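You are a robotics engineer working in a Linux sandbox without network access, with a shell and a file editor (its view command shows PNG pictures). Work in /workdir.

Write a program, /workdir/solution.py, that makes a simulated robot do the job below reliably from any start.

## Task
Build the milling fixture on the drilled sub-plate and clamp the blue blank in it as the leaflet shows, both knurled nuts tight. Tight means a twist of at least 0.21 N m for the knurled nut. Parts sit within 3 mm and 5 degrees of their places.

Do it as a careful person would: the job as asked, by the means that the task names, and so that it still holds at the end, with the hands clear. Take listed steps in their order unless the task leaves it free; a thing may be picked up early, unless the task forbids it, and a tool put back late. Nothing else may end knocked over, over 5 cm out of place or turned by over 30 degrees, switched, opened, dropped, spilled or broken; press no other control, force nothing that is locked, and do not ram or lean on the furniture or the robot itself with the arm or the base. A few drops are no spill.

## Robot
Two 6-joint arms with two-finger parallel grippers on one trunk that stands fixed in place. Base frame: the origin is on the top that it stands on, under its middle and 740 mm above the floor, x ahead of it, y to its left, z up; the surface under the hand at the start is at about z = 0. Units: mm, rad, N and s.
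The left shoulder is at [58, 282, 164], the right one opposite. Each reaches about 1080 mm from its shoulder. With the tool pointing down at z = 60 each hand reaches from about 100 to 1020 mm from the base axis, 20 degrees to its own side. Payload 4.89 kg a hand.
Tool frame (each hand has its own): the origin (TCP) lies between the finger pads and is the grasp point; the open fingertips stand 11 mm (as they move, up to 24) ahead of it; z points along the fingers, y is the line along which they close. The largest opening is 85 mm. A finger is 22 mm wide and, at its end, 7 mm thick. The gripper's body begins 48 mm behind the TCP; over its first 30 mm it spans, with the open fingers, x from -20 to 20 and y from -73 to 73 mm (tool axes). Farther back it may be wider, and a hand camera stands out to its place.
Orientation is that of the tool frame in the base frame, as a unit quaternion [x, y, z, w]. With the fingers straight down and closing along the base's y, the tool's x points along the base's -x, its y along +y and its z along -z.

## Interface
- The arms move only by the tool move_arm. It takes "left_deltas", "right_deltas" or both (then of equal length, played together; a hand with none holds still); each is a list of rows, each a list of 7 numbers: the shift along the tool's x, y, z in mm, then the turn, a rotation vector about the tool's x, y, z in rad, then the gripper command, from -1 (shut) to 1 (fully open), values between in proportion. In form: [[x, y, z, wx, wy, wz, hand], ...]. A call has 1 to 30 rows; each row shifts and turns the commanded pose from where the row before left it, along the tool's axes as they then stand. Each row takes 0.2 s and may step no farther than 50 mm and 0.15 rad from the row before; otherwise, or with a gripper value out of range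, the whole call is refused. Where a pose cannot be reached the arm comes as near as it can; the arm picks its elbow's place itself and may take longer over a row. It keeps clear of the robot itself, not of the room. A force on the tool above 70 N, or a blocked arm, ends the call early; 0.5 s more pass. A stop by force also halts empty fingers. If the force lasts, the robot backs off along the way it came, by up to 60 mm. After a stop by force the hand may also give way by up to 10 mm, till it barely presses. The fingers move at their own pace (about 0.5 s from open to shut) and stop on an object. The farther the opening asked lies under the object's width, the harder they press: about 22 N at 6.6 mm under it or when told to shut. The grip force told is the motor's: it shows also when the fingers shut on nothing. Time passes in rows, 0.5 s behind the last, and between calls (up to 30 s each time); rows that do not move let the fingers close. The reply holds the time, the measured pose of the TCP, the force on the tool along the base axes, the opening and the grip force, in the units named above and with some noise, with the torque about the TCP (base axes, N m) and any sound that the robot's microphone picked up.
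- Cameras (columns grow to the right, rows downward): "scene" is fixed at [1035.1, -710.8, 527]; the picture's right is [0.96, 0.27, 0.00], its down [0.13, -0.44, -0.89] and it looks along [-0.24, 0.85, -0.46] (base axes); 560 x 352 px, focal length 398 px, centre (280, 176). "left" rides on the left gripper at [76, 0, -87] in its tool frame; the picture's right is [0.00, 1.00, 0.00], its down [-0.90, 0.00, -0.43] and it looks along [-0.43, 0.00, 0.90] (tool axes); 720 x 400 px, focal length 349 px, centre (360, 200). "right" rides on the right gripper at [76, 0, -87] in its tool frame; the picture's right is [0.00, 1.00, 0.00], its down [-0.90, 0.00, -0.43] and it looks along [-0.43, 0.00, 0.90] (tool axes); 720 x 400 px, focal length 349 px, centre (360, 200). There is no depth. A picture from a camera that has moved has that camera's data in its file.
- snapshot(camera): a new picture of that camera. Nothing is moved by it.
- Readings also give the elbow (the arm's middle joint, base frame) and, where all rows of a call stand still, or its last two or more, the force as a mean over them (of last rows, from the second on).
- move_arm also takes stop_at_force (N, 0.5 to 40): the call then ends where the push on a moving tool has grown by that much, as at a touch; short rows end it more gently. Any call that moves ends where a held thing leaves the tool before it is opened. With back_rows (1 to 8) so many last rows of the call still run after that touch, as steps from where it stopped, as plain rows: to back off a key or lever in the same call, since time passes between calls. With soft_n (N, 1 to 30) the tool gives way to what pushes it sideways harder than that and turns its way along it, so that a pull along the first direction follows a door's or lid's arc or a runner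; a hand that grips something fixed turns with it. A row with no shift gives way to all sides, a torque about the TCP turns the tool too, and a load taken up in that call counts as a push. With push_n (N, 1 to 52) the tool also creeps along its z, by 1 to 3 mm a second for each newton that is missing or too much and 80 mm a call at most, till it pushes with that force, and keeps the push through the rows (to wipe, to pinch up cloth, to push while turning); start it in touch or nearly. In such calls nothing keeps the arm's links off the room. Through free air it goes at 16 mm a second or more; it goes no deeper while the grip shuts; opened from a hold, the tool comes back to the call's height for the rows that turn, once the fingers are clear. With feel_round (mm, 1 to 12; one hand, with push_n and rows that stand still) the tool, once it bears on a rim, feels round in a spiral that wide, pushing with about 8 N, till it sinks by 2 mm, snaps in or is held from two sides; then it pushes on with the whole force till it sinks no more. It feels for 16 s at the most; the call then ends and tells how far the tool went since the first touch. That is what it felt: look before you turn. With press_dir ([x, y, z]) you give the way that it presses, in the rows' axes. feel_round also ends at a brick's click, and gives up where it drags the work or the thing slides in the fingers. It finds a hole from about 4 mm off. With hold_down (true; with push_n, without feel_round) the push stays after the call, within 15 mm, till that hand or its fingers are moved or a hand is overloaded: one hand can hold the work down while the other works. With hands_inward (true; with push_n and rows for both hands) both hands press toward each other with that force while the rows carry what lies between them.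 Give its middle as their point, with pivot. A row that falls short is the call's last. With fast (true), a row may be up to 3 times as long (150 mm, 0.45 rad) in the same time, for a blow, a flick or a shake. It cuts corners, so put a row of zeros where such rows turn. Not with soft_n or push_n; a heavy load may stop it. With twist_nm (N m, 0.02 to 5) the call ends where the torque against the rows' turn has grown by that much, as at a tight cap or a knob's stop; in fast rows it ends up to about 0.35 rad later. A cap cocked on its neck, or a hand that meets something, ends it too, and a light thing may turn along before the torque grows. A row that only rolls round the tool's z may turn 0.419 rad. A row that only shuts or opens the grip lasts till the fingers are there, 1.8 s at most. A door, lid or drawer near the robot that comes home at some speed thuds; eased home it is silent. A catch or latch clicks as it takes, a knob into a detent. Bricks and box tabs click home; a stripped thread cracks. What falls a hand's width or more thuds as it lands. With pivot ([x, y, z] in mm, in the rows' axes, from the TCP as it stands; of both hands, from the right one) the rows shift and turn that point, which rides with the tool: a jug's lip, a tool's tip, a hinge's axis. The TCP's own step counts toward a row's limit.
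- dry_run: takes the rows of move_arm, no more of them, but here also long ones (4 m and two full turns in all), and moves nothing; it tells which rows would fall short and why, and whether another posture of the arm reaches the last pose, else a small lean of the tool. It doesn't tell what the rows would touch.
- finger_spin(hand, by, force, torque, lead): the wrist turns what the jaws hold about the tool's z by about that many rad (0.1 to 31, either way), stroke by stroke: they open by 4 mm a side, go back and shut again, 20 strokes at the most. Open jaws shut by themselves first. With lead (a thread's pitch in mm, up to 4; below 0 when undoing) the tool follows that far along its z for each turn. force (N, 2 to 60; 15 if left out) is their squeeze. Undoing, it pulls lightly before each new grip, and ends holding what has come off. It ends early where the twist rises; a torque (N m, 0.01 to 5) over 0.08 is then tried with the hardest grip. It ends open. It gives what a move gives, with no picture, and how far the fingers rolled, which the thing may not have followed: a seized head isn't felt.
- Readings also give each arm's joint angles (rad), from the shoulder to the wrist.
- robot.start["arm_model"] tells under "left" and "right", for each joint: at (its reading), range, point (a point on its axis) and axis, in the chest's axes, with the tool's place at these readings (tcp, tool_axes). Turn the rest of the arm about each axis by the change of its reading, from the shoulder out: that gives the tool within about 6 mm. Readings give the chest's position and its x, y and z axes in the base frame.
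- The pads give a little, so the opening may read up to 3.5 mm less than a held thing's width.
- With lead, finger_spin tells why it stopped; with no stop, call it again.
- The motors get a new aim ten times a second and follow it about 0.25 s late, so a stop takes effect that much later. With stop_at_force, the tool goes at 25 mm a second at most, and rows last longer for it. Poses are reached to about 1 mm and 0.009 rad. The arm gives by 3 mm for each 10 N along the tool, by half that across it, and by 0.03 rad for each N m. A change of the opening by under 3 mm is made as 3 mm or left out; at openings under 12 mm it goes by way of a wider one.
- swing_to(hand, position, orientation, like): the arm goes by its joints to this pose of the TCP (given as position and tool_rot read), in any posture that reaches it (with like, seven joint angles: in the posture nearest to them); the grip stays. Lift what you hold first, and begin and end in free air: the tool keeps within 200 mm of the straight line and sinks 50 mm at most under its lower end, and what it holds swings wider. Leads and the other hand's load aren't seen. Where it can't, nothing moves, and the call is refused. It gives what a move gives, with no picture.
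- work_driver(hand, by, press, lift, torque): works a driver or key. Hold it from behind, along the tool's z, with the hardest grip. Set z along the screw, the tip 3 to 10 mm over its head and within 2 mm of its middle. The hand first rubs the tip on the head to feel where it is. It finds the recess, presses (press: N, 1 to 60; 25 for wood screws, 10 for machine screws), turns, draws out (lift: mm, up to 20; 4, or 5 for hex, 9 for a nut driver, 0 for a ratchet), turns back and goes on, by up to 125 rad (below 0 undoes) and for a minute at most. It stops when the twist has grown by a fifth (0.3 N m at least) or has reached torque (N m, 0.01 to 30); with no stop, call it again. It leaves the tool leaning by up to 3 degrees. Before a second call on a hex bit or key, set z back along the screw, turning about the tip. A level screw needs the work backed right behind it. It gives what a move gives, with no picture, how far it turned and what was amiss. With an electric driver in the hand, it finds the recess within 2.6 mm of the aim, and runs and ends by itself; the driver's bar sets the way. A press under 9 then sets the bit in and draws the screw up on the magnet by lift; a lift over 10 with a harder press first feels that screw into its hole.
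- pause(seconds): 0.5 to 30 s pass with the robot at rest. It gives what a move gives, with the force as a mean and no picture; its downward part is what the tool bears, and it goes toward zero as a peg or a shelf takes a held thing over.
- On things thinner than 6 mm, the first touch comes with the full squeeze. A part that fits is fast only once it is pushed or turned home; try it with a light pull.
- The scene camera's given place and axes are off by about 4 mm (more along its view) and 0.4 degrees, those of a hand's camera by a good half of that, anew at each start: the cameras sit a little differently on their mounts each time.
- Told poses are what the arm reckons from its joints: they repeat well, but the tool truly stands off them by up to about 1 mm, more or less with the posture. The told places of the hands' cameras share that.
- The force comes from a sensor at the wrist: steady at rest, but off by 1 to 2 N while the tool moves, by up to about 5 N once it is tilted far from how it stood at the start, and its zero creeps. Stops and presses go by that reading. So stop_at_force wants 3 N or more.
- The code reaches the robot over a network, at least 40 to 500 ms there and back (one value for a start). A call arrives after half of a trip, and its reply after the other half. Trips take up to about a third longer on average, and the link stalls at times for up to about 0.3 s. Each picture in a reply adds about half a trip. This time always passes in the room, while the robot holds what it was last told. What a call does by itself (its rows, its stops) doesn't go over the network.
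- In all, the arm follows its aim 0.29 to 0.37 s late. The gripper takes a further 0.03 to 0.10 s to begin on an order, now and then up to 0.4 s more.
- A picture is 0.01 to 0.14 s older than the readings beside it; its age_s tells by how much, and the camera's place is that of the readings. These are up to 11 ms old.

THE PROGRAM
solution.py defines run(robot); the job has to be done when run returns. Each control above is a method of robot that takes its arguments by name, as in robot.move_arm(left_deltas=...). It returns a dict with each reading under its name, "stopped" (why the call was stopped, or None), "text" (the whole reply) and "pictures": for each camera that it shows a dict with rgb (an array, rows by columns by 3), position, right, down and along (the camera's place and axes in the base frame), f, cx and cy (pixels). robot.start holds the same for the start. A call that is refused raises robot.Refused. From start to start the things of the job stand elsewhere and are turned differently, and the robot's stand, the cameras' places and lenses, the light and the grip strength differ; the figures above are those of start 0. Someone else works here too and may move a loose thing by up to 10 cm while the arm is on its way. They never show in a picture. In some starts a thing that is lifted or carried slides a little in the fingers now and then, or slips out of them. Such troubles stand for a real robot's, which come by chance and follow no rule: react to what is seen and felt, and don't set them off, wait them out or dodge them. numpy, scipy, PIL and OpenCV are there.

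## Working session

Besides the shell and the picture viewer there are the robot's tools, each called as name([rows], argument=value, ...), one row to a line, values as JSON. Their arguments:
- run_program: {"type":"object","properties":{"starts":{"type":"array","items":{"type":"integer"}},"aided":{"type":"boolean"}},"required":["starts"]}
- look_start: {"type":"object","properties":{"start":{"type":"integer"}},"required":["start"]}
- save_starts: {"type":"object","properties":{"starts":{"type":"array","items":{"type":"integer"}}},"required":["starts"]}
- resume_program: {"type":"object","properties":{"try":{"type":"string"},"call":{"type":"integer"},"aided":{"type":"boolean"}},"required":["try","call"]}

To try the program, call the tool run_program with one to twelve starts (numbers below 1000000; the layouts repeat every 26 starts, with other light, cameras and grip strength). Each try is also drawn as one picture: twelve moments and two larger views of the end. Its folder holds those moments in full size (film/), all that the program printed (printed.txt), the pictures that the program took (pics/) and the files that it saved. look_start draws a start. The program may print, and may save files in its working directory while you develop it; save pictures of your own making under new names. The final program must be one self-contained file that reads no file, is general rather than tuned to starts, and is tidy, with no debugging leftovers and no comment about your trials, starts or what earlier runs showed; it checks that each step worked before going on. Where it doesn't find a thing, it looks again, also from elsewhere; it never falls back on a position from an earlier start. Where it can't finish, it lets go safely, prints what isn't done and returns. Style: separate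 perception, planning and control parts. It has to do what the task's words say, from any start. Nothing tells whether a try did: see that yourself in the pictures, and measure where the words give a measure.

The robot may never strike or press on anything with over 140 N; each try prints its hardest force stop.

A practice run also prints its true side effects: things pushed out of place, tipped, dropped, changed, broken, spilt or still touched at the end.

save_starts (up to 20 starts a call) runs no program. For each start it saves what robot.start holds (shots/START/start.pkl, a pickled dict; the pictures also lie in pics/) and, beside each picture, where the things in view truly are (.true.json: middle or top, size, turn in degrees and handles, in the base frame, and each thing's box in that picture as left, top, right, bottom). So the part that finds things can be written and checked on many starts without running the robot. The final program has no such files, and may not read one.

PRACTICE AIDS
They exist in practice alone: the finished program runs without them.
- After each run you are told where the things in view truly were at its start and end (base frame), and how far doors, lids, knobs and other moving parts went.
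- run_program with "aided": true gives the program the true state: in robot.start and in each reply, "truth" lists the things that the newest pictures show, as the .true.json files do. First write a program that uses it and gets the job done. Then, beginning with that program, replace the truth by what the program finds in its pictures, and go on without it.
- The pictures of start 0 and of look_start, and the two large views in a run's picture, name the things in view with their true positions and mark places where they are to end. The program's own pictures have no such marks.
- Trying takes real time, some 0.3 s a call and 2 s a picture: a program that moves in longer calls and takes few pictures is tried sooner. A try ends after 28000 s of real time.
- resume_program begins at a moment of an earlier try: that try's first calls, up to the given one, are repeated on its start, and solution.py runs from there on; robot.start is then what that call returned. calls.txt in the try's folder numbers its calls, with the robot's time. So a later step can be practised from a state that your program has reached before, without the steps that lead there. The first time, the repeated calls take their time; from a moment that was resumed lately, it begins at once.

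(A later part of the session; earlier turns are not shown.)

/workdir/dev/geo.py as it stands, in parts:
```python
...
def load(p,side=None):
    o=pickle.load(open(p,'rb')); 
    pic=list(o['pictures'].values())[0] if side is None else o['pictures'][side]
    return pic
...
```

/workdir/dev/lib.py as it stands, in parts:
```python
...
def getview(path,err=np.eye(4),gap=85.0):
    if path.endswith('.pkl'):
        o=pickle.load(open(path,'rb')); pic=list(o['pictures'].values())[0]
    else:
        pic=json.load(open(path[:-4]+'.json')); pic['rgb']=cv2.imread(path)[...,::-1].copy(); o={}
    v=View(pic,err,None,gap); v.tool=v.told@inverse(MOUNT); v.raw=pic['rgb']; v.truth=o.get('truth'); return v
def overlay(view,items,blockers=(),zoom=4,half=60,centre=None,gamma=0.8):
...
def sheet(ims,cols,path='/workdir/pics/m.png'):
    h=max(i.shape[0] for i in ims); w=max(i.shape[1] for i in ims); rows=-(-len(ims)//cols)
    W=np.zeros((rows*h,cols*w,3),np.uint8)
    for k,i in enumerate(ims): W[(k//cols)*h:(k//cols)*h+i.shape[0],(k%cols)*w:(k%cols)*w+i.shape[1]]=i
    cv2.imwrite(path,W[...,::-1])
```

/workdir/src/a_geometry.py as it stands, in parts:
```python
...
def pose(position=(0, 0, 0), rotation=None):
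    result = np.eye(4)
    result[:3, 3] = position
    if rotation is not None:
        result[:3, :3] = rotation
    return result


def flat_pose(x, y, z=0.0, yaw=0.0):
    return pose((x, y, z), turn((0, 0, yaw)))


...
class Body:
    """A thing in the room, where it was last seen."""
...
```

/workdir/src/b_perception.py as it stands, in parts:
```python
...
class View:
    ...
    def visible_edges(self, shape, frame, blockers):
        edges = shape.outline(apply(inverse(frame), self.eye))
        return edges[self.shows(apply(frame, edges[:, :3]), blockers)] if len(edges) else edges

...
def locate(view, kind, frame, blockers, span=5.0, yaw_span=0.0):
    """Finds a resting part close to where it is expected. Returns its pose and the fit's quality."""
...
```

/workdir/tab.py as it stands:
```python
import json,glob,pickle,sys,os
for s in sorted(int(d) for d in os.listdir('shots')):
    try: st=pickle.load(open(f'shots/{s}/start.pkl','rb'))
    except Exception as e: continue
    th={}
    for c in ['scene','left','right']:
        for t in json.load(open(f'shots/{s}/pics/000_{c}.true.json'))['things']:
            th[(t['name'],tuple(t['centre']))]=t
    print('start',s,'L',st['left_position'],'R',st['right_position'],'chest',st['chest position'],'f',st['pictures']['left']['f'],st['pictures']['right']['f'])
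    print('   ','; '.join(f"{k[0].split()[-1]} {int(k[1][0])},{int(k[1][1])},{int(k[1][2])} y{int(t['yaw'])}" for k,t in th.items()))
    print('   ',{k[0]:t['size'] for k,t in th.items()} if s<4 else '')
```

View /workdir/start0/pics/000_scene.png

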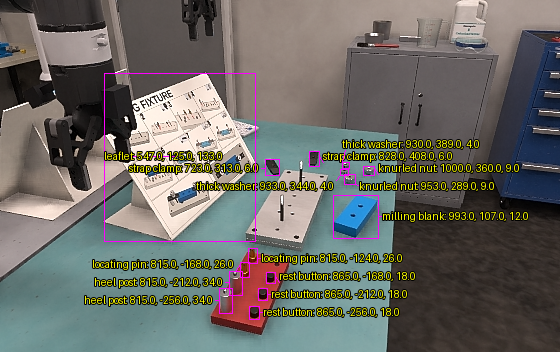

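```bash
cd /workdir && python3 tab.py; cat shots/0/pics/000_scene.true.json | head -c 2500; echo; python3 -c "
import pickle,pprint
s=pickle.load(open('shots/0/start.pkl','rb'))
pprint.pprint({k:v for k,v in s.items() if k not in('pictures','text','truth')},width=200,compact=True)
"; ls runs/004_start27 runs/007_start0 runs/011_start10 runs/003_start0; nproc; free -g
```

```text
start 0 L [544.7, 280.3, 378.8] R [653.2, -282.2, 271.4] chest [-0.1, 0.1, 164.1] f 349.2 349.2
    post 815,-256,34 y-180; post 815,-212,34 y-180; pin 815,-168,26 y-180; pin 815,-124,26 y-180; button 865,-256,18 y-180; button 865,-212,18 y-180; button 865,-168,18 y-180; blank 993,107,12 y75; clamp 723,313,6 y121; washer 933,344,4 y153; clamp 828,408,6 y97; washer 930,389,4 y177; nut 1000,360,9 y-153; nut 953,289,9 y158; leaflet 547,125,133 y83
    {'heel post': [20.0, 20.0, 55.0], 'locating pin': [16.0, 16.0, 40.0], 'rest button': [16.0, 16.0, 24.0], 'milling blank': [144.0, 54.0, 24.0], 'strap clamp': [86.0, 26.0, 12.0], 'thick washer': [23.0, 23.0, 8.0], 'knurled nut': [30.0, 30.0, 18.0], 'leaflet': [420.0, 193.0, 265.0]}
start 1 L [613.7, 330.1, 304.3] R [653.3, -281.9, 303.8] chest [-0.1, 0.2, 164.0] f 349.2 349.2
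    post 815,-256,34 y-180; post 815,-212,34 y-180; pin 815,-168,26 y-180; pin 815,-124,26 y-180; button 865,-256,18 y-180; button 865,-212,18 y-180; button 865,-168,18 y-180; blank 973,156,12 y102; clamp 706,395,6 y58; washer 934,335,4 y163; clamp 723,273,6 y85; washer 981,397,4 y173; nut 825,389,9 y167; nut 829,442,9 y-173; leaflet 565,113,133 y91; calculator 500,580,10 y76
    {'heel post': [20.0, 20.0, 55.0], 'locating pin': [16.0, 16.0, 40.0], 'rest button': [16.0, 16.0, 24.0], 'milling blank': [144.0, 54.0, 24.0], 'strap clamp': [86.0, 26.0, 12.0], 'thick washer': [23.0, 23.0, 8.0], 'knurled nut': [30.0, 30.0, 18.0], 'leaflet': [420.0, 193.0, 265.0], 'calculator': [100.0, 145.0, 20.0]}
start 2 L [576.8, 264.2, 340.2] R [653.6, -282.0, 271.9] chest [-0.0, 0.1, 164.0] f 349.2 349.2
    post 815,-256,34 y-180; post 815,-212,34 y-180; pin 815,-168,26 y-180; pin 815,-124,26 y-180; button 865,-256,18 y-180; button 865,-212,18 y-180; button 865,-168,18 y-180; blank 1019,117,12 y89; clamp 611,284,6 y53; washer 981,224,4 y170; clamp 816,387,6 y95; washer 964,386,4 y155; nut 942,329,9 y-172; nut 983,442,9 y-144; leaflet 550,-20,133 y78
    {'heel post': [20.0, 20.0, 55.0], 'locating pin': [16.0, 16.0, 40.0], 'rest button': [16.0, 16.0, 24.0], 'milling blank': [144.0, 54.0, 24.0], 'strap clamp': [86.0, 26.0, 12.0], 'thick washer': [23.0, 23.0, 8.0], 'knurled nut': [30.0, 30.0, 18.0], 'leaflet': [420.0, 193.0, 265.0]}
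start 3 L [528.3, 188.5, 337.6] R [653.3, -282.2, 271.7] chest [0.1, -0.1, 163.8] f 349.2 349.2
    post 815,-256,34 y-180; post 815,-212,34 y-180; pin 815,-168,26 y-180; pin 815,-124,26 y-180; button 865,-256,18 y-180; button 865,-212,18 y-180; button 865,-168,18 y-180; blank 1003,89,12 y79; clamp 734,387,6 y105; washer 867,330,4 y-165; clamp 797,420,6 y97; washer 937,317,4 y176; nut 959,250,9 y-144; nut 971,429,9 y-178; leaflet 574,6,133 y72; leaflet 214,110,133 y-90
    {'heel post': [20.0, 20.0, 55.0], 'locating pin': [16.0, 16.0, 40.0], 'rest button': [16.0, 16.0, 24.0], 'milling blank': [144.0, 54.0, 24.0], 'strap clamp': [86.0, 26.0, 12.0], 'thick washer': [23.0, 23.0, 8.0], 'knurled nut': [30.0, 30.0, 18.0], 'leaflet': [420.0, 193.0, 265.0]}
start 4 L [512.8, 226.8, 353.0] R [653.2, -282.0, 271.5] chest [0.0, 0.0, 164.2] f 349.2 349.2
    post 815,-256,34 y-180; post 815,-212,34 y-180; pin 815,-168,26 y-180; pin 815,-124,26 y-180; button 865,-256,18 y-180; button 865,-212,18 y-180; button 865,-168,18 y-180; blank 951,30,12 y93; clamp 743,327,6 y68; washer 969,312,4 y158; clamp 824,360,6 y114; washer 913,304,4 y-159; nut 931,366,9 y170; nut 1032,332,9 y-174; leaflet 551,34,133 y107; leaflet 214,110,133 y-90
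    
start 5 L [523.2, 202.7, 374.4] R [653.3, -282.1, 271.8] chest [-0.1, -0.1, 164.1] f 349.2 349.2
    post 815,-256,34 y-180; post 815,-212,34 y-180; pin 815,-168,26 y-180; pin 815,-124,26 y-180; button 865,-256,18 y-180; button 865,-212,18 y-180; button 865,-168,18 y-180; blank 963,129,12 y106; clamp 758,391,6 y104; washer 952,254,4 y-175; clamp 829,362,6 y90; washer 876,332,4 y144; nut 948,334,9 y145; nut 1035,398,9 y178; leaflet 576,22,133 y77; leaflet 214,110,133 y-90
    
start 6 L [520.2, 210.1, 310.3] R [653.2, -282.7, 309.4] chest [-0.1, 0.0, 164.2] f 349.2 349.2
    post 815,-256,34 y-180; post 815,-212,34 y-180; pin 815,-168,26 y-180; pin 815,-124,26 y-180; button 865,-256,18 y-180; button 865,-212,18 y-180; button 865,-168,18 y-180; blank 985,13,12 y128; clamp 744,370,6 y98; washer 800,318,4 y161; clamp 801,395,6 y100; washer 893,402,4 y-142; nut 939,331,9 y166; nut 957,438,9 y-175; leaflet 515,18,133 y82; leaflet 214,110,133 y-90
    
start 7 L [601.9, 299.4, 306.4] R [653.3, -281.3, 306.0] chest [0.0, 0.1, 163.8] f 349.2 349.2
    post 815,-256,34 y-180; post 815,-212,34 y-180; pin 815,-168,26 y-180; pin 815,-124,26 y-180; button 865,-256,18 y-180; button 865,-212,18 y-180; button 865,-168,18 y-180; blank 960,73,12 y97; clamp 627,344,6 y99; washer 953,317,4 y-172; clamp 741,301,6 y82; washer 980,391,4 y-142; nut 965,257,9 y179; nut 818,453,9 y163; leaflet 620,-17,133 y88; calculator 500,580,10 y76
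    
start 8 L [524.6, 199.1, 345.1] R [653.7, -281.9, 271.6] chest [-0.1, -0.0, 164.2] f 349.2 349.2
    post 815,-256,34 y-180; post 815,-212,34 y-180; pin 815,-168,26 y-180; pin 815,-124,26 y-180; button 865,-256,18 y-180; button 865,-212,18 y-180; button 865,-168,18 y-180; blank 1001,38,12 y80; clamp 740,361,6 y75; washer 886,357,4 y-150; clamp 823,364,6 y78; washer 941,423,4 y165; nut 942,314,9 y-177; nut 988,400,9 y-177; leaflet 580,209,133 y84; leaflet 214,110,133 y-90
    
start 9 L [511.9, 230.0, 351.3] R [653.4, -281.5, 271.9] chest [-0.0, -0.0, 164.0] f 349.2 349.2
    post 815,-256,34 y-180; post 815,-212,34 y-180; pin 815,-168,26 y-180; pin 815,-124,26 y-180; button 865,-256,18 y-180; button 865,-212,18 y-180; button 865,-168,18 y-180; blank 1011,159,12 y109; clamp 735,345,6 y102; washer 806,307,4 y164; clamp 824,393,6 y97; washer 910,401,4 y-177; nut 965,327,9 y166; nut 900,461,9 y165; leaflet 543,19,133 y99; leaflet 214,110,133 y-90
    
start 10 L [610.9, 269.4, 305.9] R [653.0, -282.0, 305.4] chest [-0.0, 0.0, 164.2] f 349.2 349.2
    post 815,-256,34 y-180; post 815,-212,34 y-180; pin 815,-168,26 y-180; pin 815,-124,26 y-180; button 865,-256,18 y-180; button 865,-212,18 y-180; button 865,-168,18 y-180; blank 967,17,12 y92; clamp 753,384,6 y76; washer 927,302,4 y149; clamp 815,335,6 y90; washer 858,356,4 y157; nut 979,287,9 y-150; nut 859,464,9 y-178; leaflet 624,82,133 y85; calculator 500,580,10 y76
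    
start 12 L [492.8, 268.6, 335.5] R [653.3, -281.9, 271.6] chest [0.2, 0.1, 164.1] f 349.2 349.2
    post 815,-256,34 y-180; post 815,-212,34 y-180; pin 815,-168,26 y-180; pin 815,-124,26 y-180; button 865,-256,18 y-180; button 865,-212,18 y-180; button 865,-168,18 y-180; blank 996,49,12 y111; clamp 702,396,6 y96; washer 945,253,4 y151; clamp 779,412,6 y64; washer 879,374,4 y169; nut 1043,327,9 y177; nut 960,341,9 y151; leaflet 551,127,133 y87; leaflet 214,110,133 y-90
    
{"time_s": 0.0, "things": [{"name": "heel post", "centre": [815.0, -256.0, 34.0], "size": [20.0, 20.0, 55.0], "yaw": -180.0, "tilt": 0, "foot_top_z": [6.0, 61.0], "box": [219, 288, 232, 313]}, {"name": "heel post", "centre": [815.0, -212.0, 34.0], "size": [20.0, 20.0, 55.0], "yaw": -180.0, "tilt": 0, "foot_top_z": [6.0, 61.0], "box": [229, 271, 242, 295]}, {"name": "locating pin", "centre": [815.0, -168.0, 26.0], "size": [16.0, 16.0, 40.0], "yaw": -180.0, "tilt": 0, "foot_top_z": [6.0, 46.0], "box": [240, 262, 249, 277]}, {"name": "locating pin", "centre": [815.0, -124.0, 26.0], "size": [16.0, 16.0, 40.0], "yaw": -180.0, "tilt": 0, "foot_top_z": [6.0, 46.0], "box": [248, 248, 257, 263]}, {"name": "rest button", "centre": [865.0, -256.0, 18.0], "size": [16.0, 16.0, 24.0], "yaw": -180.0, "tilt": 0, "foot_top_z": [6.0, 30.0], "box": [249, 306, 259, 319]}, {"name": "rest button", "centre": [865.0, -212.0, 18.0], "size": [16.0, 16.0, 24.0], "yaw": -180.0, "tilt": 0, "foot_top_z": [6.0, 30.0], "box": [258, 288, 267, 300]}, {"name": "rest button", "centre": [865.0, -168.0, 18.0], "size": [16.0, 16.0, 24.0], "yaw": -180.0, "tilt": 0, "foot_top_z": [6.0, 30.0], "box": [266, 272, 275, 283]}, {"name": "milling blank", "centre": [993.0, 107.0, 12.0], "size": [144.0, 54.0, 24.0], "yaw": 75.0, "tilt": 0, "foot_top_z":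 [0.0, 24.0], "box": [333, 195, 378, 238]}, {"name": "strap clamp", "centre": [723.0, 313.0, 6.0], "size": [86.0, 26.0, 12.0], "yaw": 121.0, "tilt": 0, "foot_top_z": [0.0, 12.0], "box": [265, 159, 279, 175]}, {"name": "thick washer", "centre": [933.0, 344.0, 4.0], "size": [23.0, 23.0, 8.0], "yaw": 153.0, "tilt": 0, "foot_top_z": [0.0, 8.0], "box": [340, 169, 348, 175]}, {"name": "strap clamp", "centre": [828.0, 408.0, 6.0], "size": [86.0, 26.0, 12.0], "yaw": 97.0, "tilt": 0, "foot_top_z": [0.0, 12.0], "box": [309, 151, 319, 166]}, {"name": "thick washer", "centre": [930.0, 389.0, 4.0], "size": [23.0, 23.0, 8.0], "yaw": 177.0, "tilt": 0, "foot_top_z": [0.0, 8.0], "box": [342, 162, 349, 168]}, {"name": "knurled nut", "centre": [1000.0, 360.0, 9.0], "size": [30.0, 30.0, 18.0], "yaw": -153.0, "tilt": 0, "foot_top_z": [0.0, 18.0], "box": [363, 166, 374, 175]}, {"name": "knurled nut", "centre": [953.0, 289.0, 9.0], "size": [30.0, 30.0, 18.0], "yaw": 158.0, "tilt": 0, "foot_top_z": [0.0, 18.0], "box": [344, 174, 355, 184]}, {"name": "leaflet", "centre": [547.0, 125.0, 133.0], "size": [420.0, 193.0, 265.0], "yaw": 83.0, "tilt": 0, "foot_top_z": [0.0, 265.0], "box":
{'arm_model': {'left': {'at': [0.01187, -0.01012, 0.0, 1.49941, 1.48911, 1.57115, 0.01187],
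                        'axis': [[0.0, 0.0, -1.0], [0.0119, 0.9999, 0.0], [0.0, 0.0, 0.0], [0.0119, 0.9999, 0.0], [-0.0119, -0.9999, 0.0], [0.9999, -0.0119, -0.0002], [0.0002, -0.0004, 1.0]],
                        'point': [[60.0, 420.0, 0.0], [58.4, 282.0, 0.0], [58.4, 282.0, 0.0], [55.6, 413.1, 425.0], [446.3, 408.4, 456.9], [444.8, 281.4, 456.9], [544.8, 280.3, 356.9]],
                        'range': [[-2.96706, 2.96706], [-1.65806, 1.95477], [0.0, 0.0], [0.03491, 2.86234], [-1.15192, 4.76475], [-2.96706, 2.96706], [-3.05433, 3.05433]],
                        'slides': [False, False, False, False, False, False, False],
                        'tcp': [544.7, 280.3, 214.8],
                        'tool_axes': [[-1.0, 0.0001, 0.0002], [0.0001, 1.0, 0.0004], [-0.0002, 0.0004, -1.0]]},
               'right': {'at': [0.00663, 0.25482, 0.0, 1.47376, 1.7277, 1.57045, 0.00646],
                         'axis': [[0.0, 0.0, 1.0], [-0.0066, 1.0, 0.0], [0.0, 0.0, 0.0], [-0.0066, 1.0, 0.0], [0.0066, -1.0, 0.0], [-1.0, -0.0066, 0.0009], [-0.0009, 0.0003, -1.0]],
                         'point': [[60.0, -420.0, 0.0], [59.1, -282.0, 0.0], [59.1, -282.0, 0.0], [167.1, -412.3, 411.3], [554.2, -409.7, 349.7], [553.4, -282.7, 349.7], [653.3, -282.0, 249.6]],
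                         'range': [[-2.96706, 2.96706], [-1.65806, 1.95477], [0.0, 0.0], [0.03491, 2.86234], [-1.15192, 4.76475], [-2.96706, 2.96706], [-3.05433, 3.05433]],
                         'slides': [False, False, False, False, False, False, False],
                         'tcp': [653.1, -282.0, 107.6],
                         'tool_axes': [[-1.0, -0.0002, 0.0009], [-0.0002, 1.0, 0.0003], [-0.0009, 0.0003, -1.0]]}},
 'chest axes': [[1.0, 0.0, 0.0], [0.0, 1.0, 0.0], [0.0, 0.0, 1.0]],
 'chest position': [-0.1, 0.1, 164.1],
 'left_elbow': [56.1, 412.9, 589.2],
 'left_finger_force': 0.1,
 'left_finger_gap': 85.2,
 'left_force': [0.0, 0.0, 0.0],
 'left_joint angles': [0.012, -0.01, 0.0, 1.499, 1.489, 1.571, 0.012],
 'left_position': [544.7, 280.3, 378.8],
 'left_tool_rot': [0.0, 1.0, 0.0, 0.0],
 'left_wrist_torque': [0.0, 0.0, 0.0],
 'right_elbow': [167.0, -411.8, 575.1],
 'right_finger_force': 0.1,
 'right_finger_gap': 85.2,
 'right_force': [0.0, 0.0, 0.0],
 'right_joint angles': [0.007, 0.255, 0.0, 1.473, 1.728, 1.571, 0.007],
 'right_position': [653.2, -282.2, 271.4],
 'right_tool_rot': [0.0, 1.0, 0.0, -0.001],
 'right_wrist_torque': [0.0, 0.0, 0.0],
 'stopped': None,
 't': 0.0}
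runs/003_start0:
calls.txt
film
film.png
leaf0.pkl
leaf0.png
leaf1.pkl
leaf1.png
leaf2.pkl
leaf2.png
leaf3.pkl
leaf3.png
leaf4.pkl
leaf4.png
leaf5.pkl
leaf5.png
pics
printed.txt
solution.py
top10.pkl
top10.png
top11.pkl
top11.png
top12.pkl
top12.png
top6.pkl
top6.png
top7.pkl
top7.png
top8.pkl
top8.png
top9.pkl
top9.png

runs/004_start27:
calls.txt
film
film.png
pics
printed.txt
s0.pkl
s0.png
s1.pkl
s1.png
s2.pkl
s2.png
s3.pkl
s3.png
s4.pkl
s4.png
s5.pkl
s5.png
s6.pkl
s6.png
s7.pkl
s7.png
s8.pkl
s8.png
s9.pkl
s9.png
solution.py

runs/007_start0:
a0.pkl
a0.png
a1.pkl
a1.png
a2.pkl
a2.png
a3.pkl
a3.png
a4.pkl
a4.png
a5.pkl
a5.png
a6.pkl
a6.png
calls.txt
film
film.png
log.txt
pics
printed.txt
solution.py

runs/011_start10:
a0.pkl
a0.png
a1.pkl
a1.png
a2.pkl
a2.png
a3.pkl
a3.png
a4.pkl
a4.png
a5.pkl
a5.png
b0.pkl
b0.png
b1.pkl
b1.png
b2.pkl
b2.png
calls.txt
film
film.png
log.txt
n0.pkl
n0.png
n1.pkl
n1.png
n2.pkl
n2.png
n3.pkl
n3.png
n4.pkl
n4.png
n5.pkl
n5.png
n6.pkl
n6.png
pics
printed.txt
solution.py
2
               total        used        free      shared  buff/cache   available
Mem:               3           0           3           0           0           3
Swap:              0           0           0
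```

```bash
cd /workdir && cat > dev/t7.py <<'EOF'
exec(open('/workdir/dev/lib.py').read())
ims=[getview(f'runs/004_start28/s{k}.pkl').raw for k in (0,1,2,3,4,5,8,9)]
sheet(ims,2)
EOF
python3 dev/t7.py
```

```text
(no output)
```

View /workdir/pics/m.png

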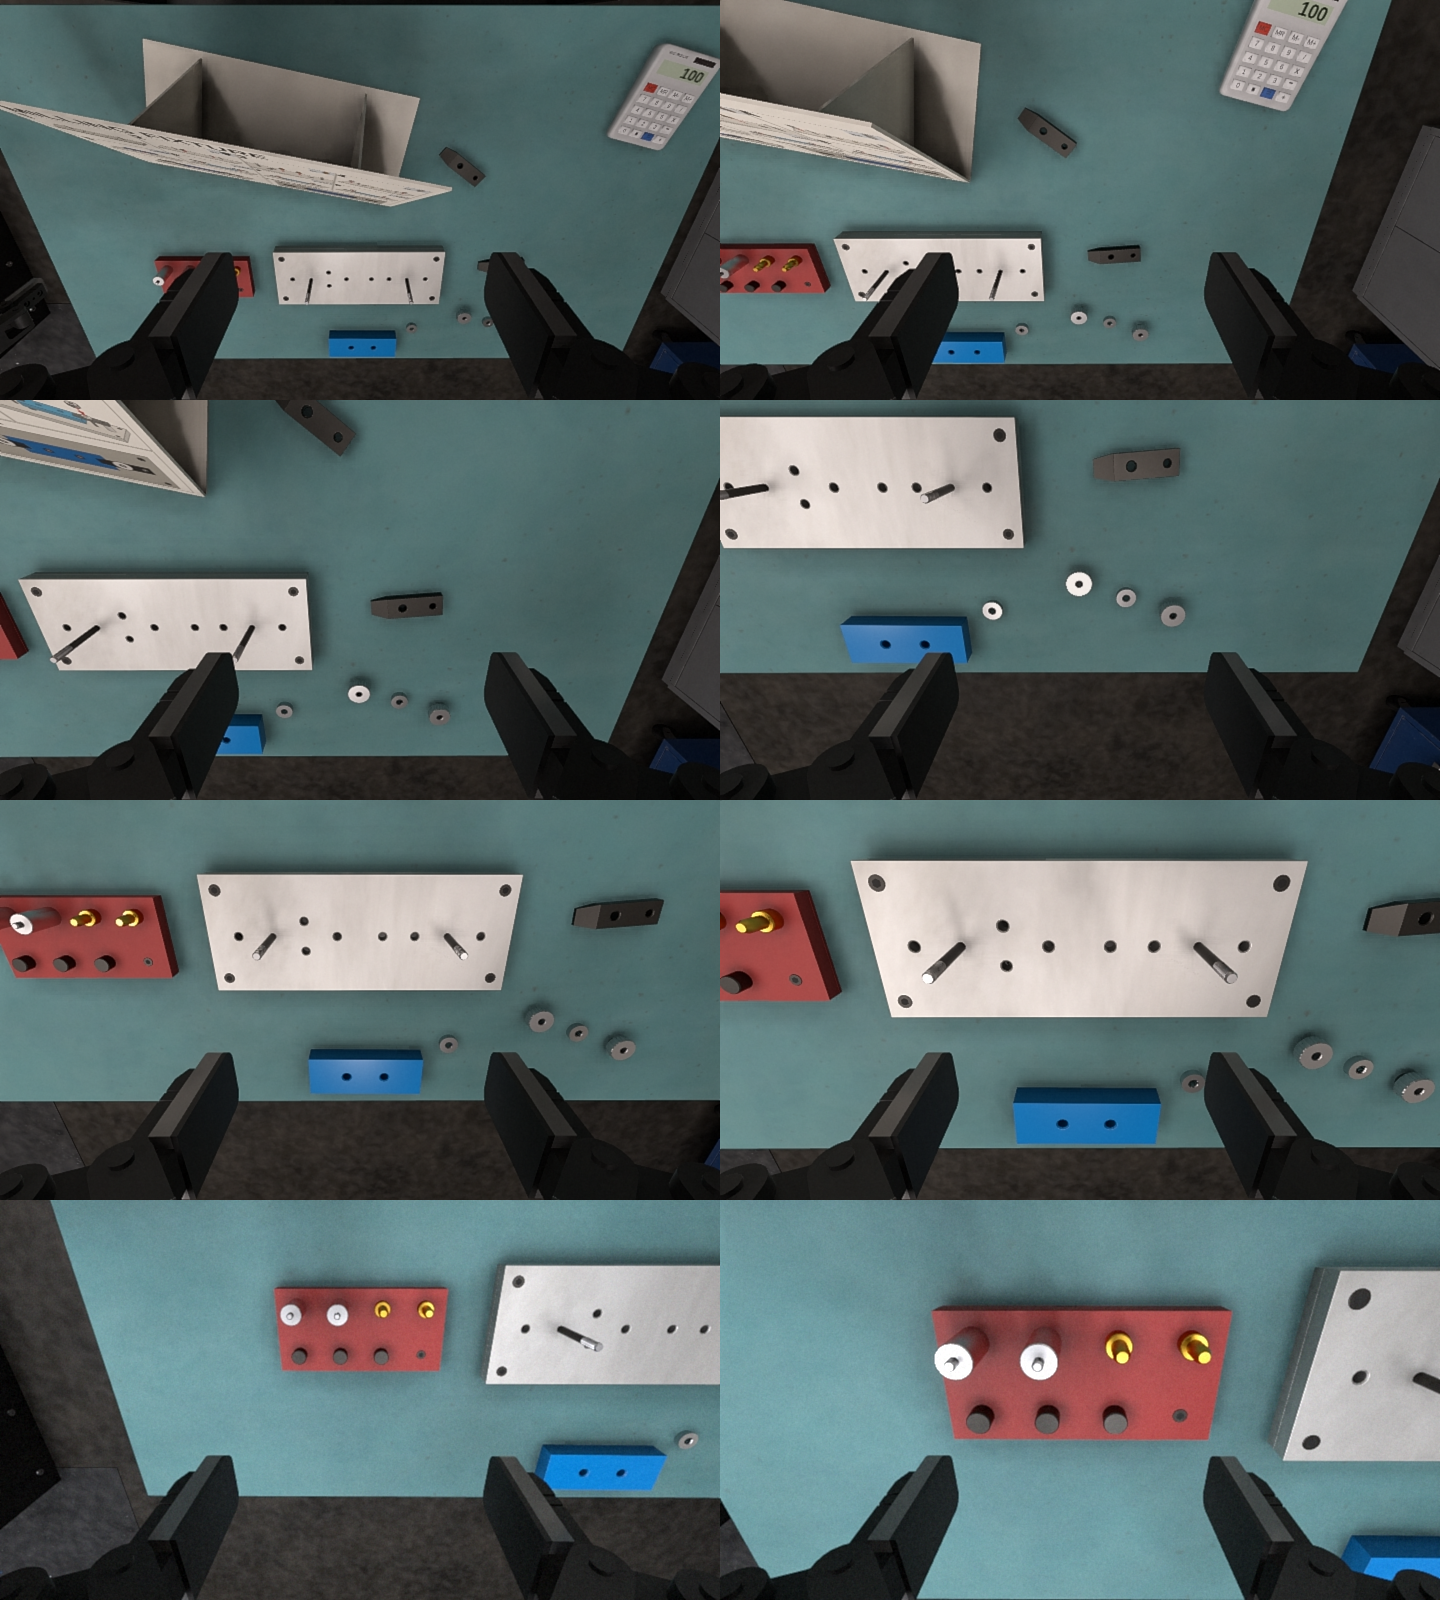

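```bash
cd /workdir && cat >> dev/lib.py <<'EOF'
KIND={'heel post':'post','locating pin':'pin','rest button':'button','milling blank':'blank','strap clamp':'strap','thick washer':'washer','knurled nut':'nut','leaflet':'stand'}
def truth_bodies(things):
    out=[]
    for t in things:
        k=KIND.get(t['name'])
        if not k: continue
        x,y,z=t['centre']; yaw=deg(t['yaw'])
        if k in PEGS: f=flat_pose(x,y,t['foot_top_z'][0]+SHANK)
        elif k=='stand': f=flat_pose(x,y,0,yaw-np.pi/2)
        elif k=='strap': f=flat_pose(x,y,t['foot_top_z'][0],yaw+np.pi)
        else: f=flat_pose(x,y,t['foot_top_z'][0],yaw)
        out.append(Body(k,f))
    return out
def layout(n):
    things=[]
    for f in sorted(glob.glob(f'/workdir/shots/{n%26}/pics/*.true.json')):
        for t in json.load(open(f))['things']:
            if not any(t['centre']==u['centre'] for u in things): things.append(t)
    b=truth_bodies(things)
    if sum(x.kind=='stand' for x in b)<2: b.append(Body('stand',flat_pose(214,110,0,np.pi)))
    return [Body('plate',flat_pose(835,110,0,np.pi/2)),Body('rack',flat_pose(840,-190,0,np.pi/2))]+b
EOF
cat > dev/t7.py <<'EOF'
exec(open('/workdir/dev/lib.py').read())
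cal=pickle.load(open('dev/cal.pkl','rb'))
ims=[]
B=layout(28)
v=getview('runs/004_start28/s9.pkl')
f,q=locate(v,'rack',B[1].pose,[],span=10); print(f[:3,3],q)
ims.append(overlay(v,[('rack',f)],zoom=1.2,half=166))
for b in B[2:9:2]:
    f,q=locate(v,b.kind,b.pose,[B[1]],span=8); print(b.kind,f[:3,3],q); ims.append(overlay(v,[(b.kind,f)],[B[1]],zoom=5,half=40))
for s,k,kind in ((28,5,'blank'),(28,3,'strap'),(28,4,'strap'),(28,5,'nut'),(28,5,'washer'),(36,7,'strap'),(36,6,'nut')):
    v=getview(f'runs/004_start{s}/s{k}.pkl',cal[s])
    c=[b for b in layout(s) if b.kind==kind]
    b=max(c,key=lambda b:len(v.visible_edges(b.shape,b.pose,[])))
    f,q=locate(v,kind,b.pose,[],span=4,yaw_span=deg(2) if kind in('blank','strap') else 0); print(kind,b.pose[:3,3],f[:3,3],round(q,2))
    h={'blank':80,'strap':50}.get(kind,25)
    ims.append(overlay(v,[(kind,f)],zoom=200/h,half=h,gamma=.6))
sheet(ims,4)
EOF
python3 dev/t7.py
```

```text
[ 841.11 -186.11   -0.04] 0.5608889618399109
post [ 815.48 -256.07   18.01] 0.7478547230043381
pin [ 815.79 -166.83   17.99] 0.78776161440038
button [ 866.13 -256.13   18.  ] 0.7873626487364493
button [ 866.58 -166.92   18.  ] 0.771170936031884
blank [1019.  117.    0.] [1019.53  117.36   -0.04] 0.78
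strap [816. 387.   0.] [816.53 386.94  -0.  ] 0.59
strap [816. 387.   0.] [816.01 387.15  -0.01] 0.74
nut [983. 442.   0.] [983.52 441.04  -0.01] 0.54
washer [964. 386.   0.] [964.68 385.61  -0.  ] 0.75
strap [753. 384.   0.] [753. 384.   0.] 0.0
nut [979. 287.   0.] [978.48 287.14  -0.01] 0.62
```

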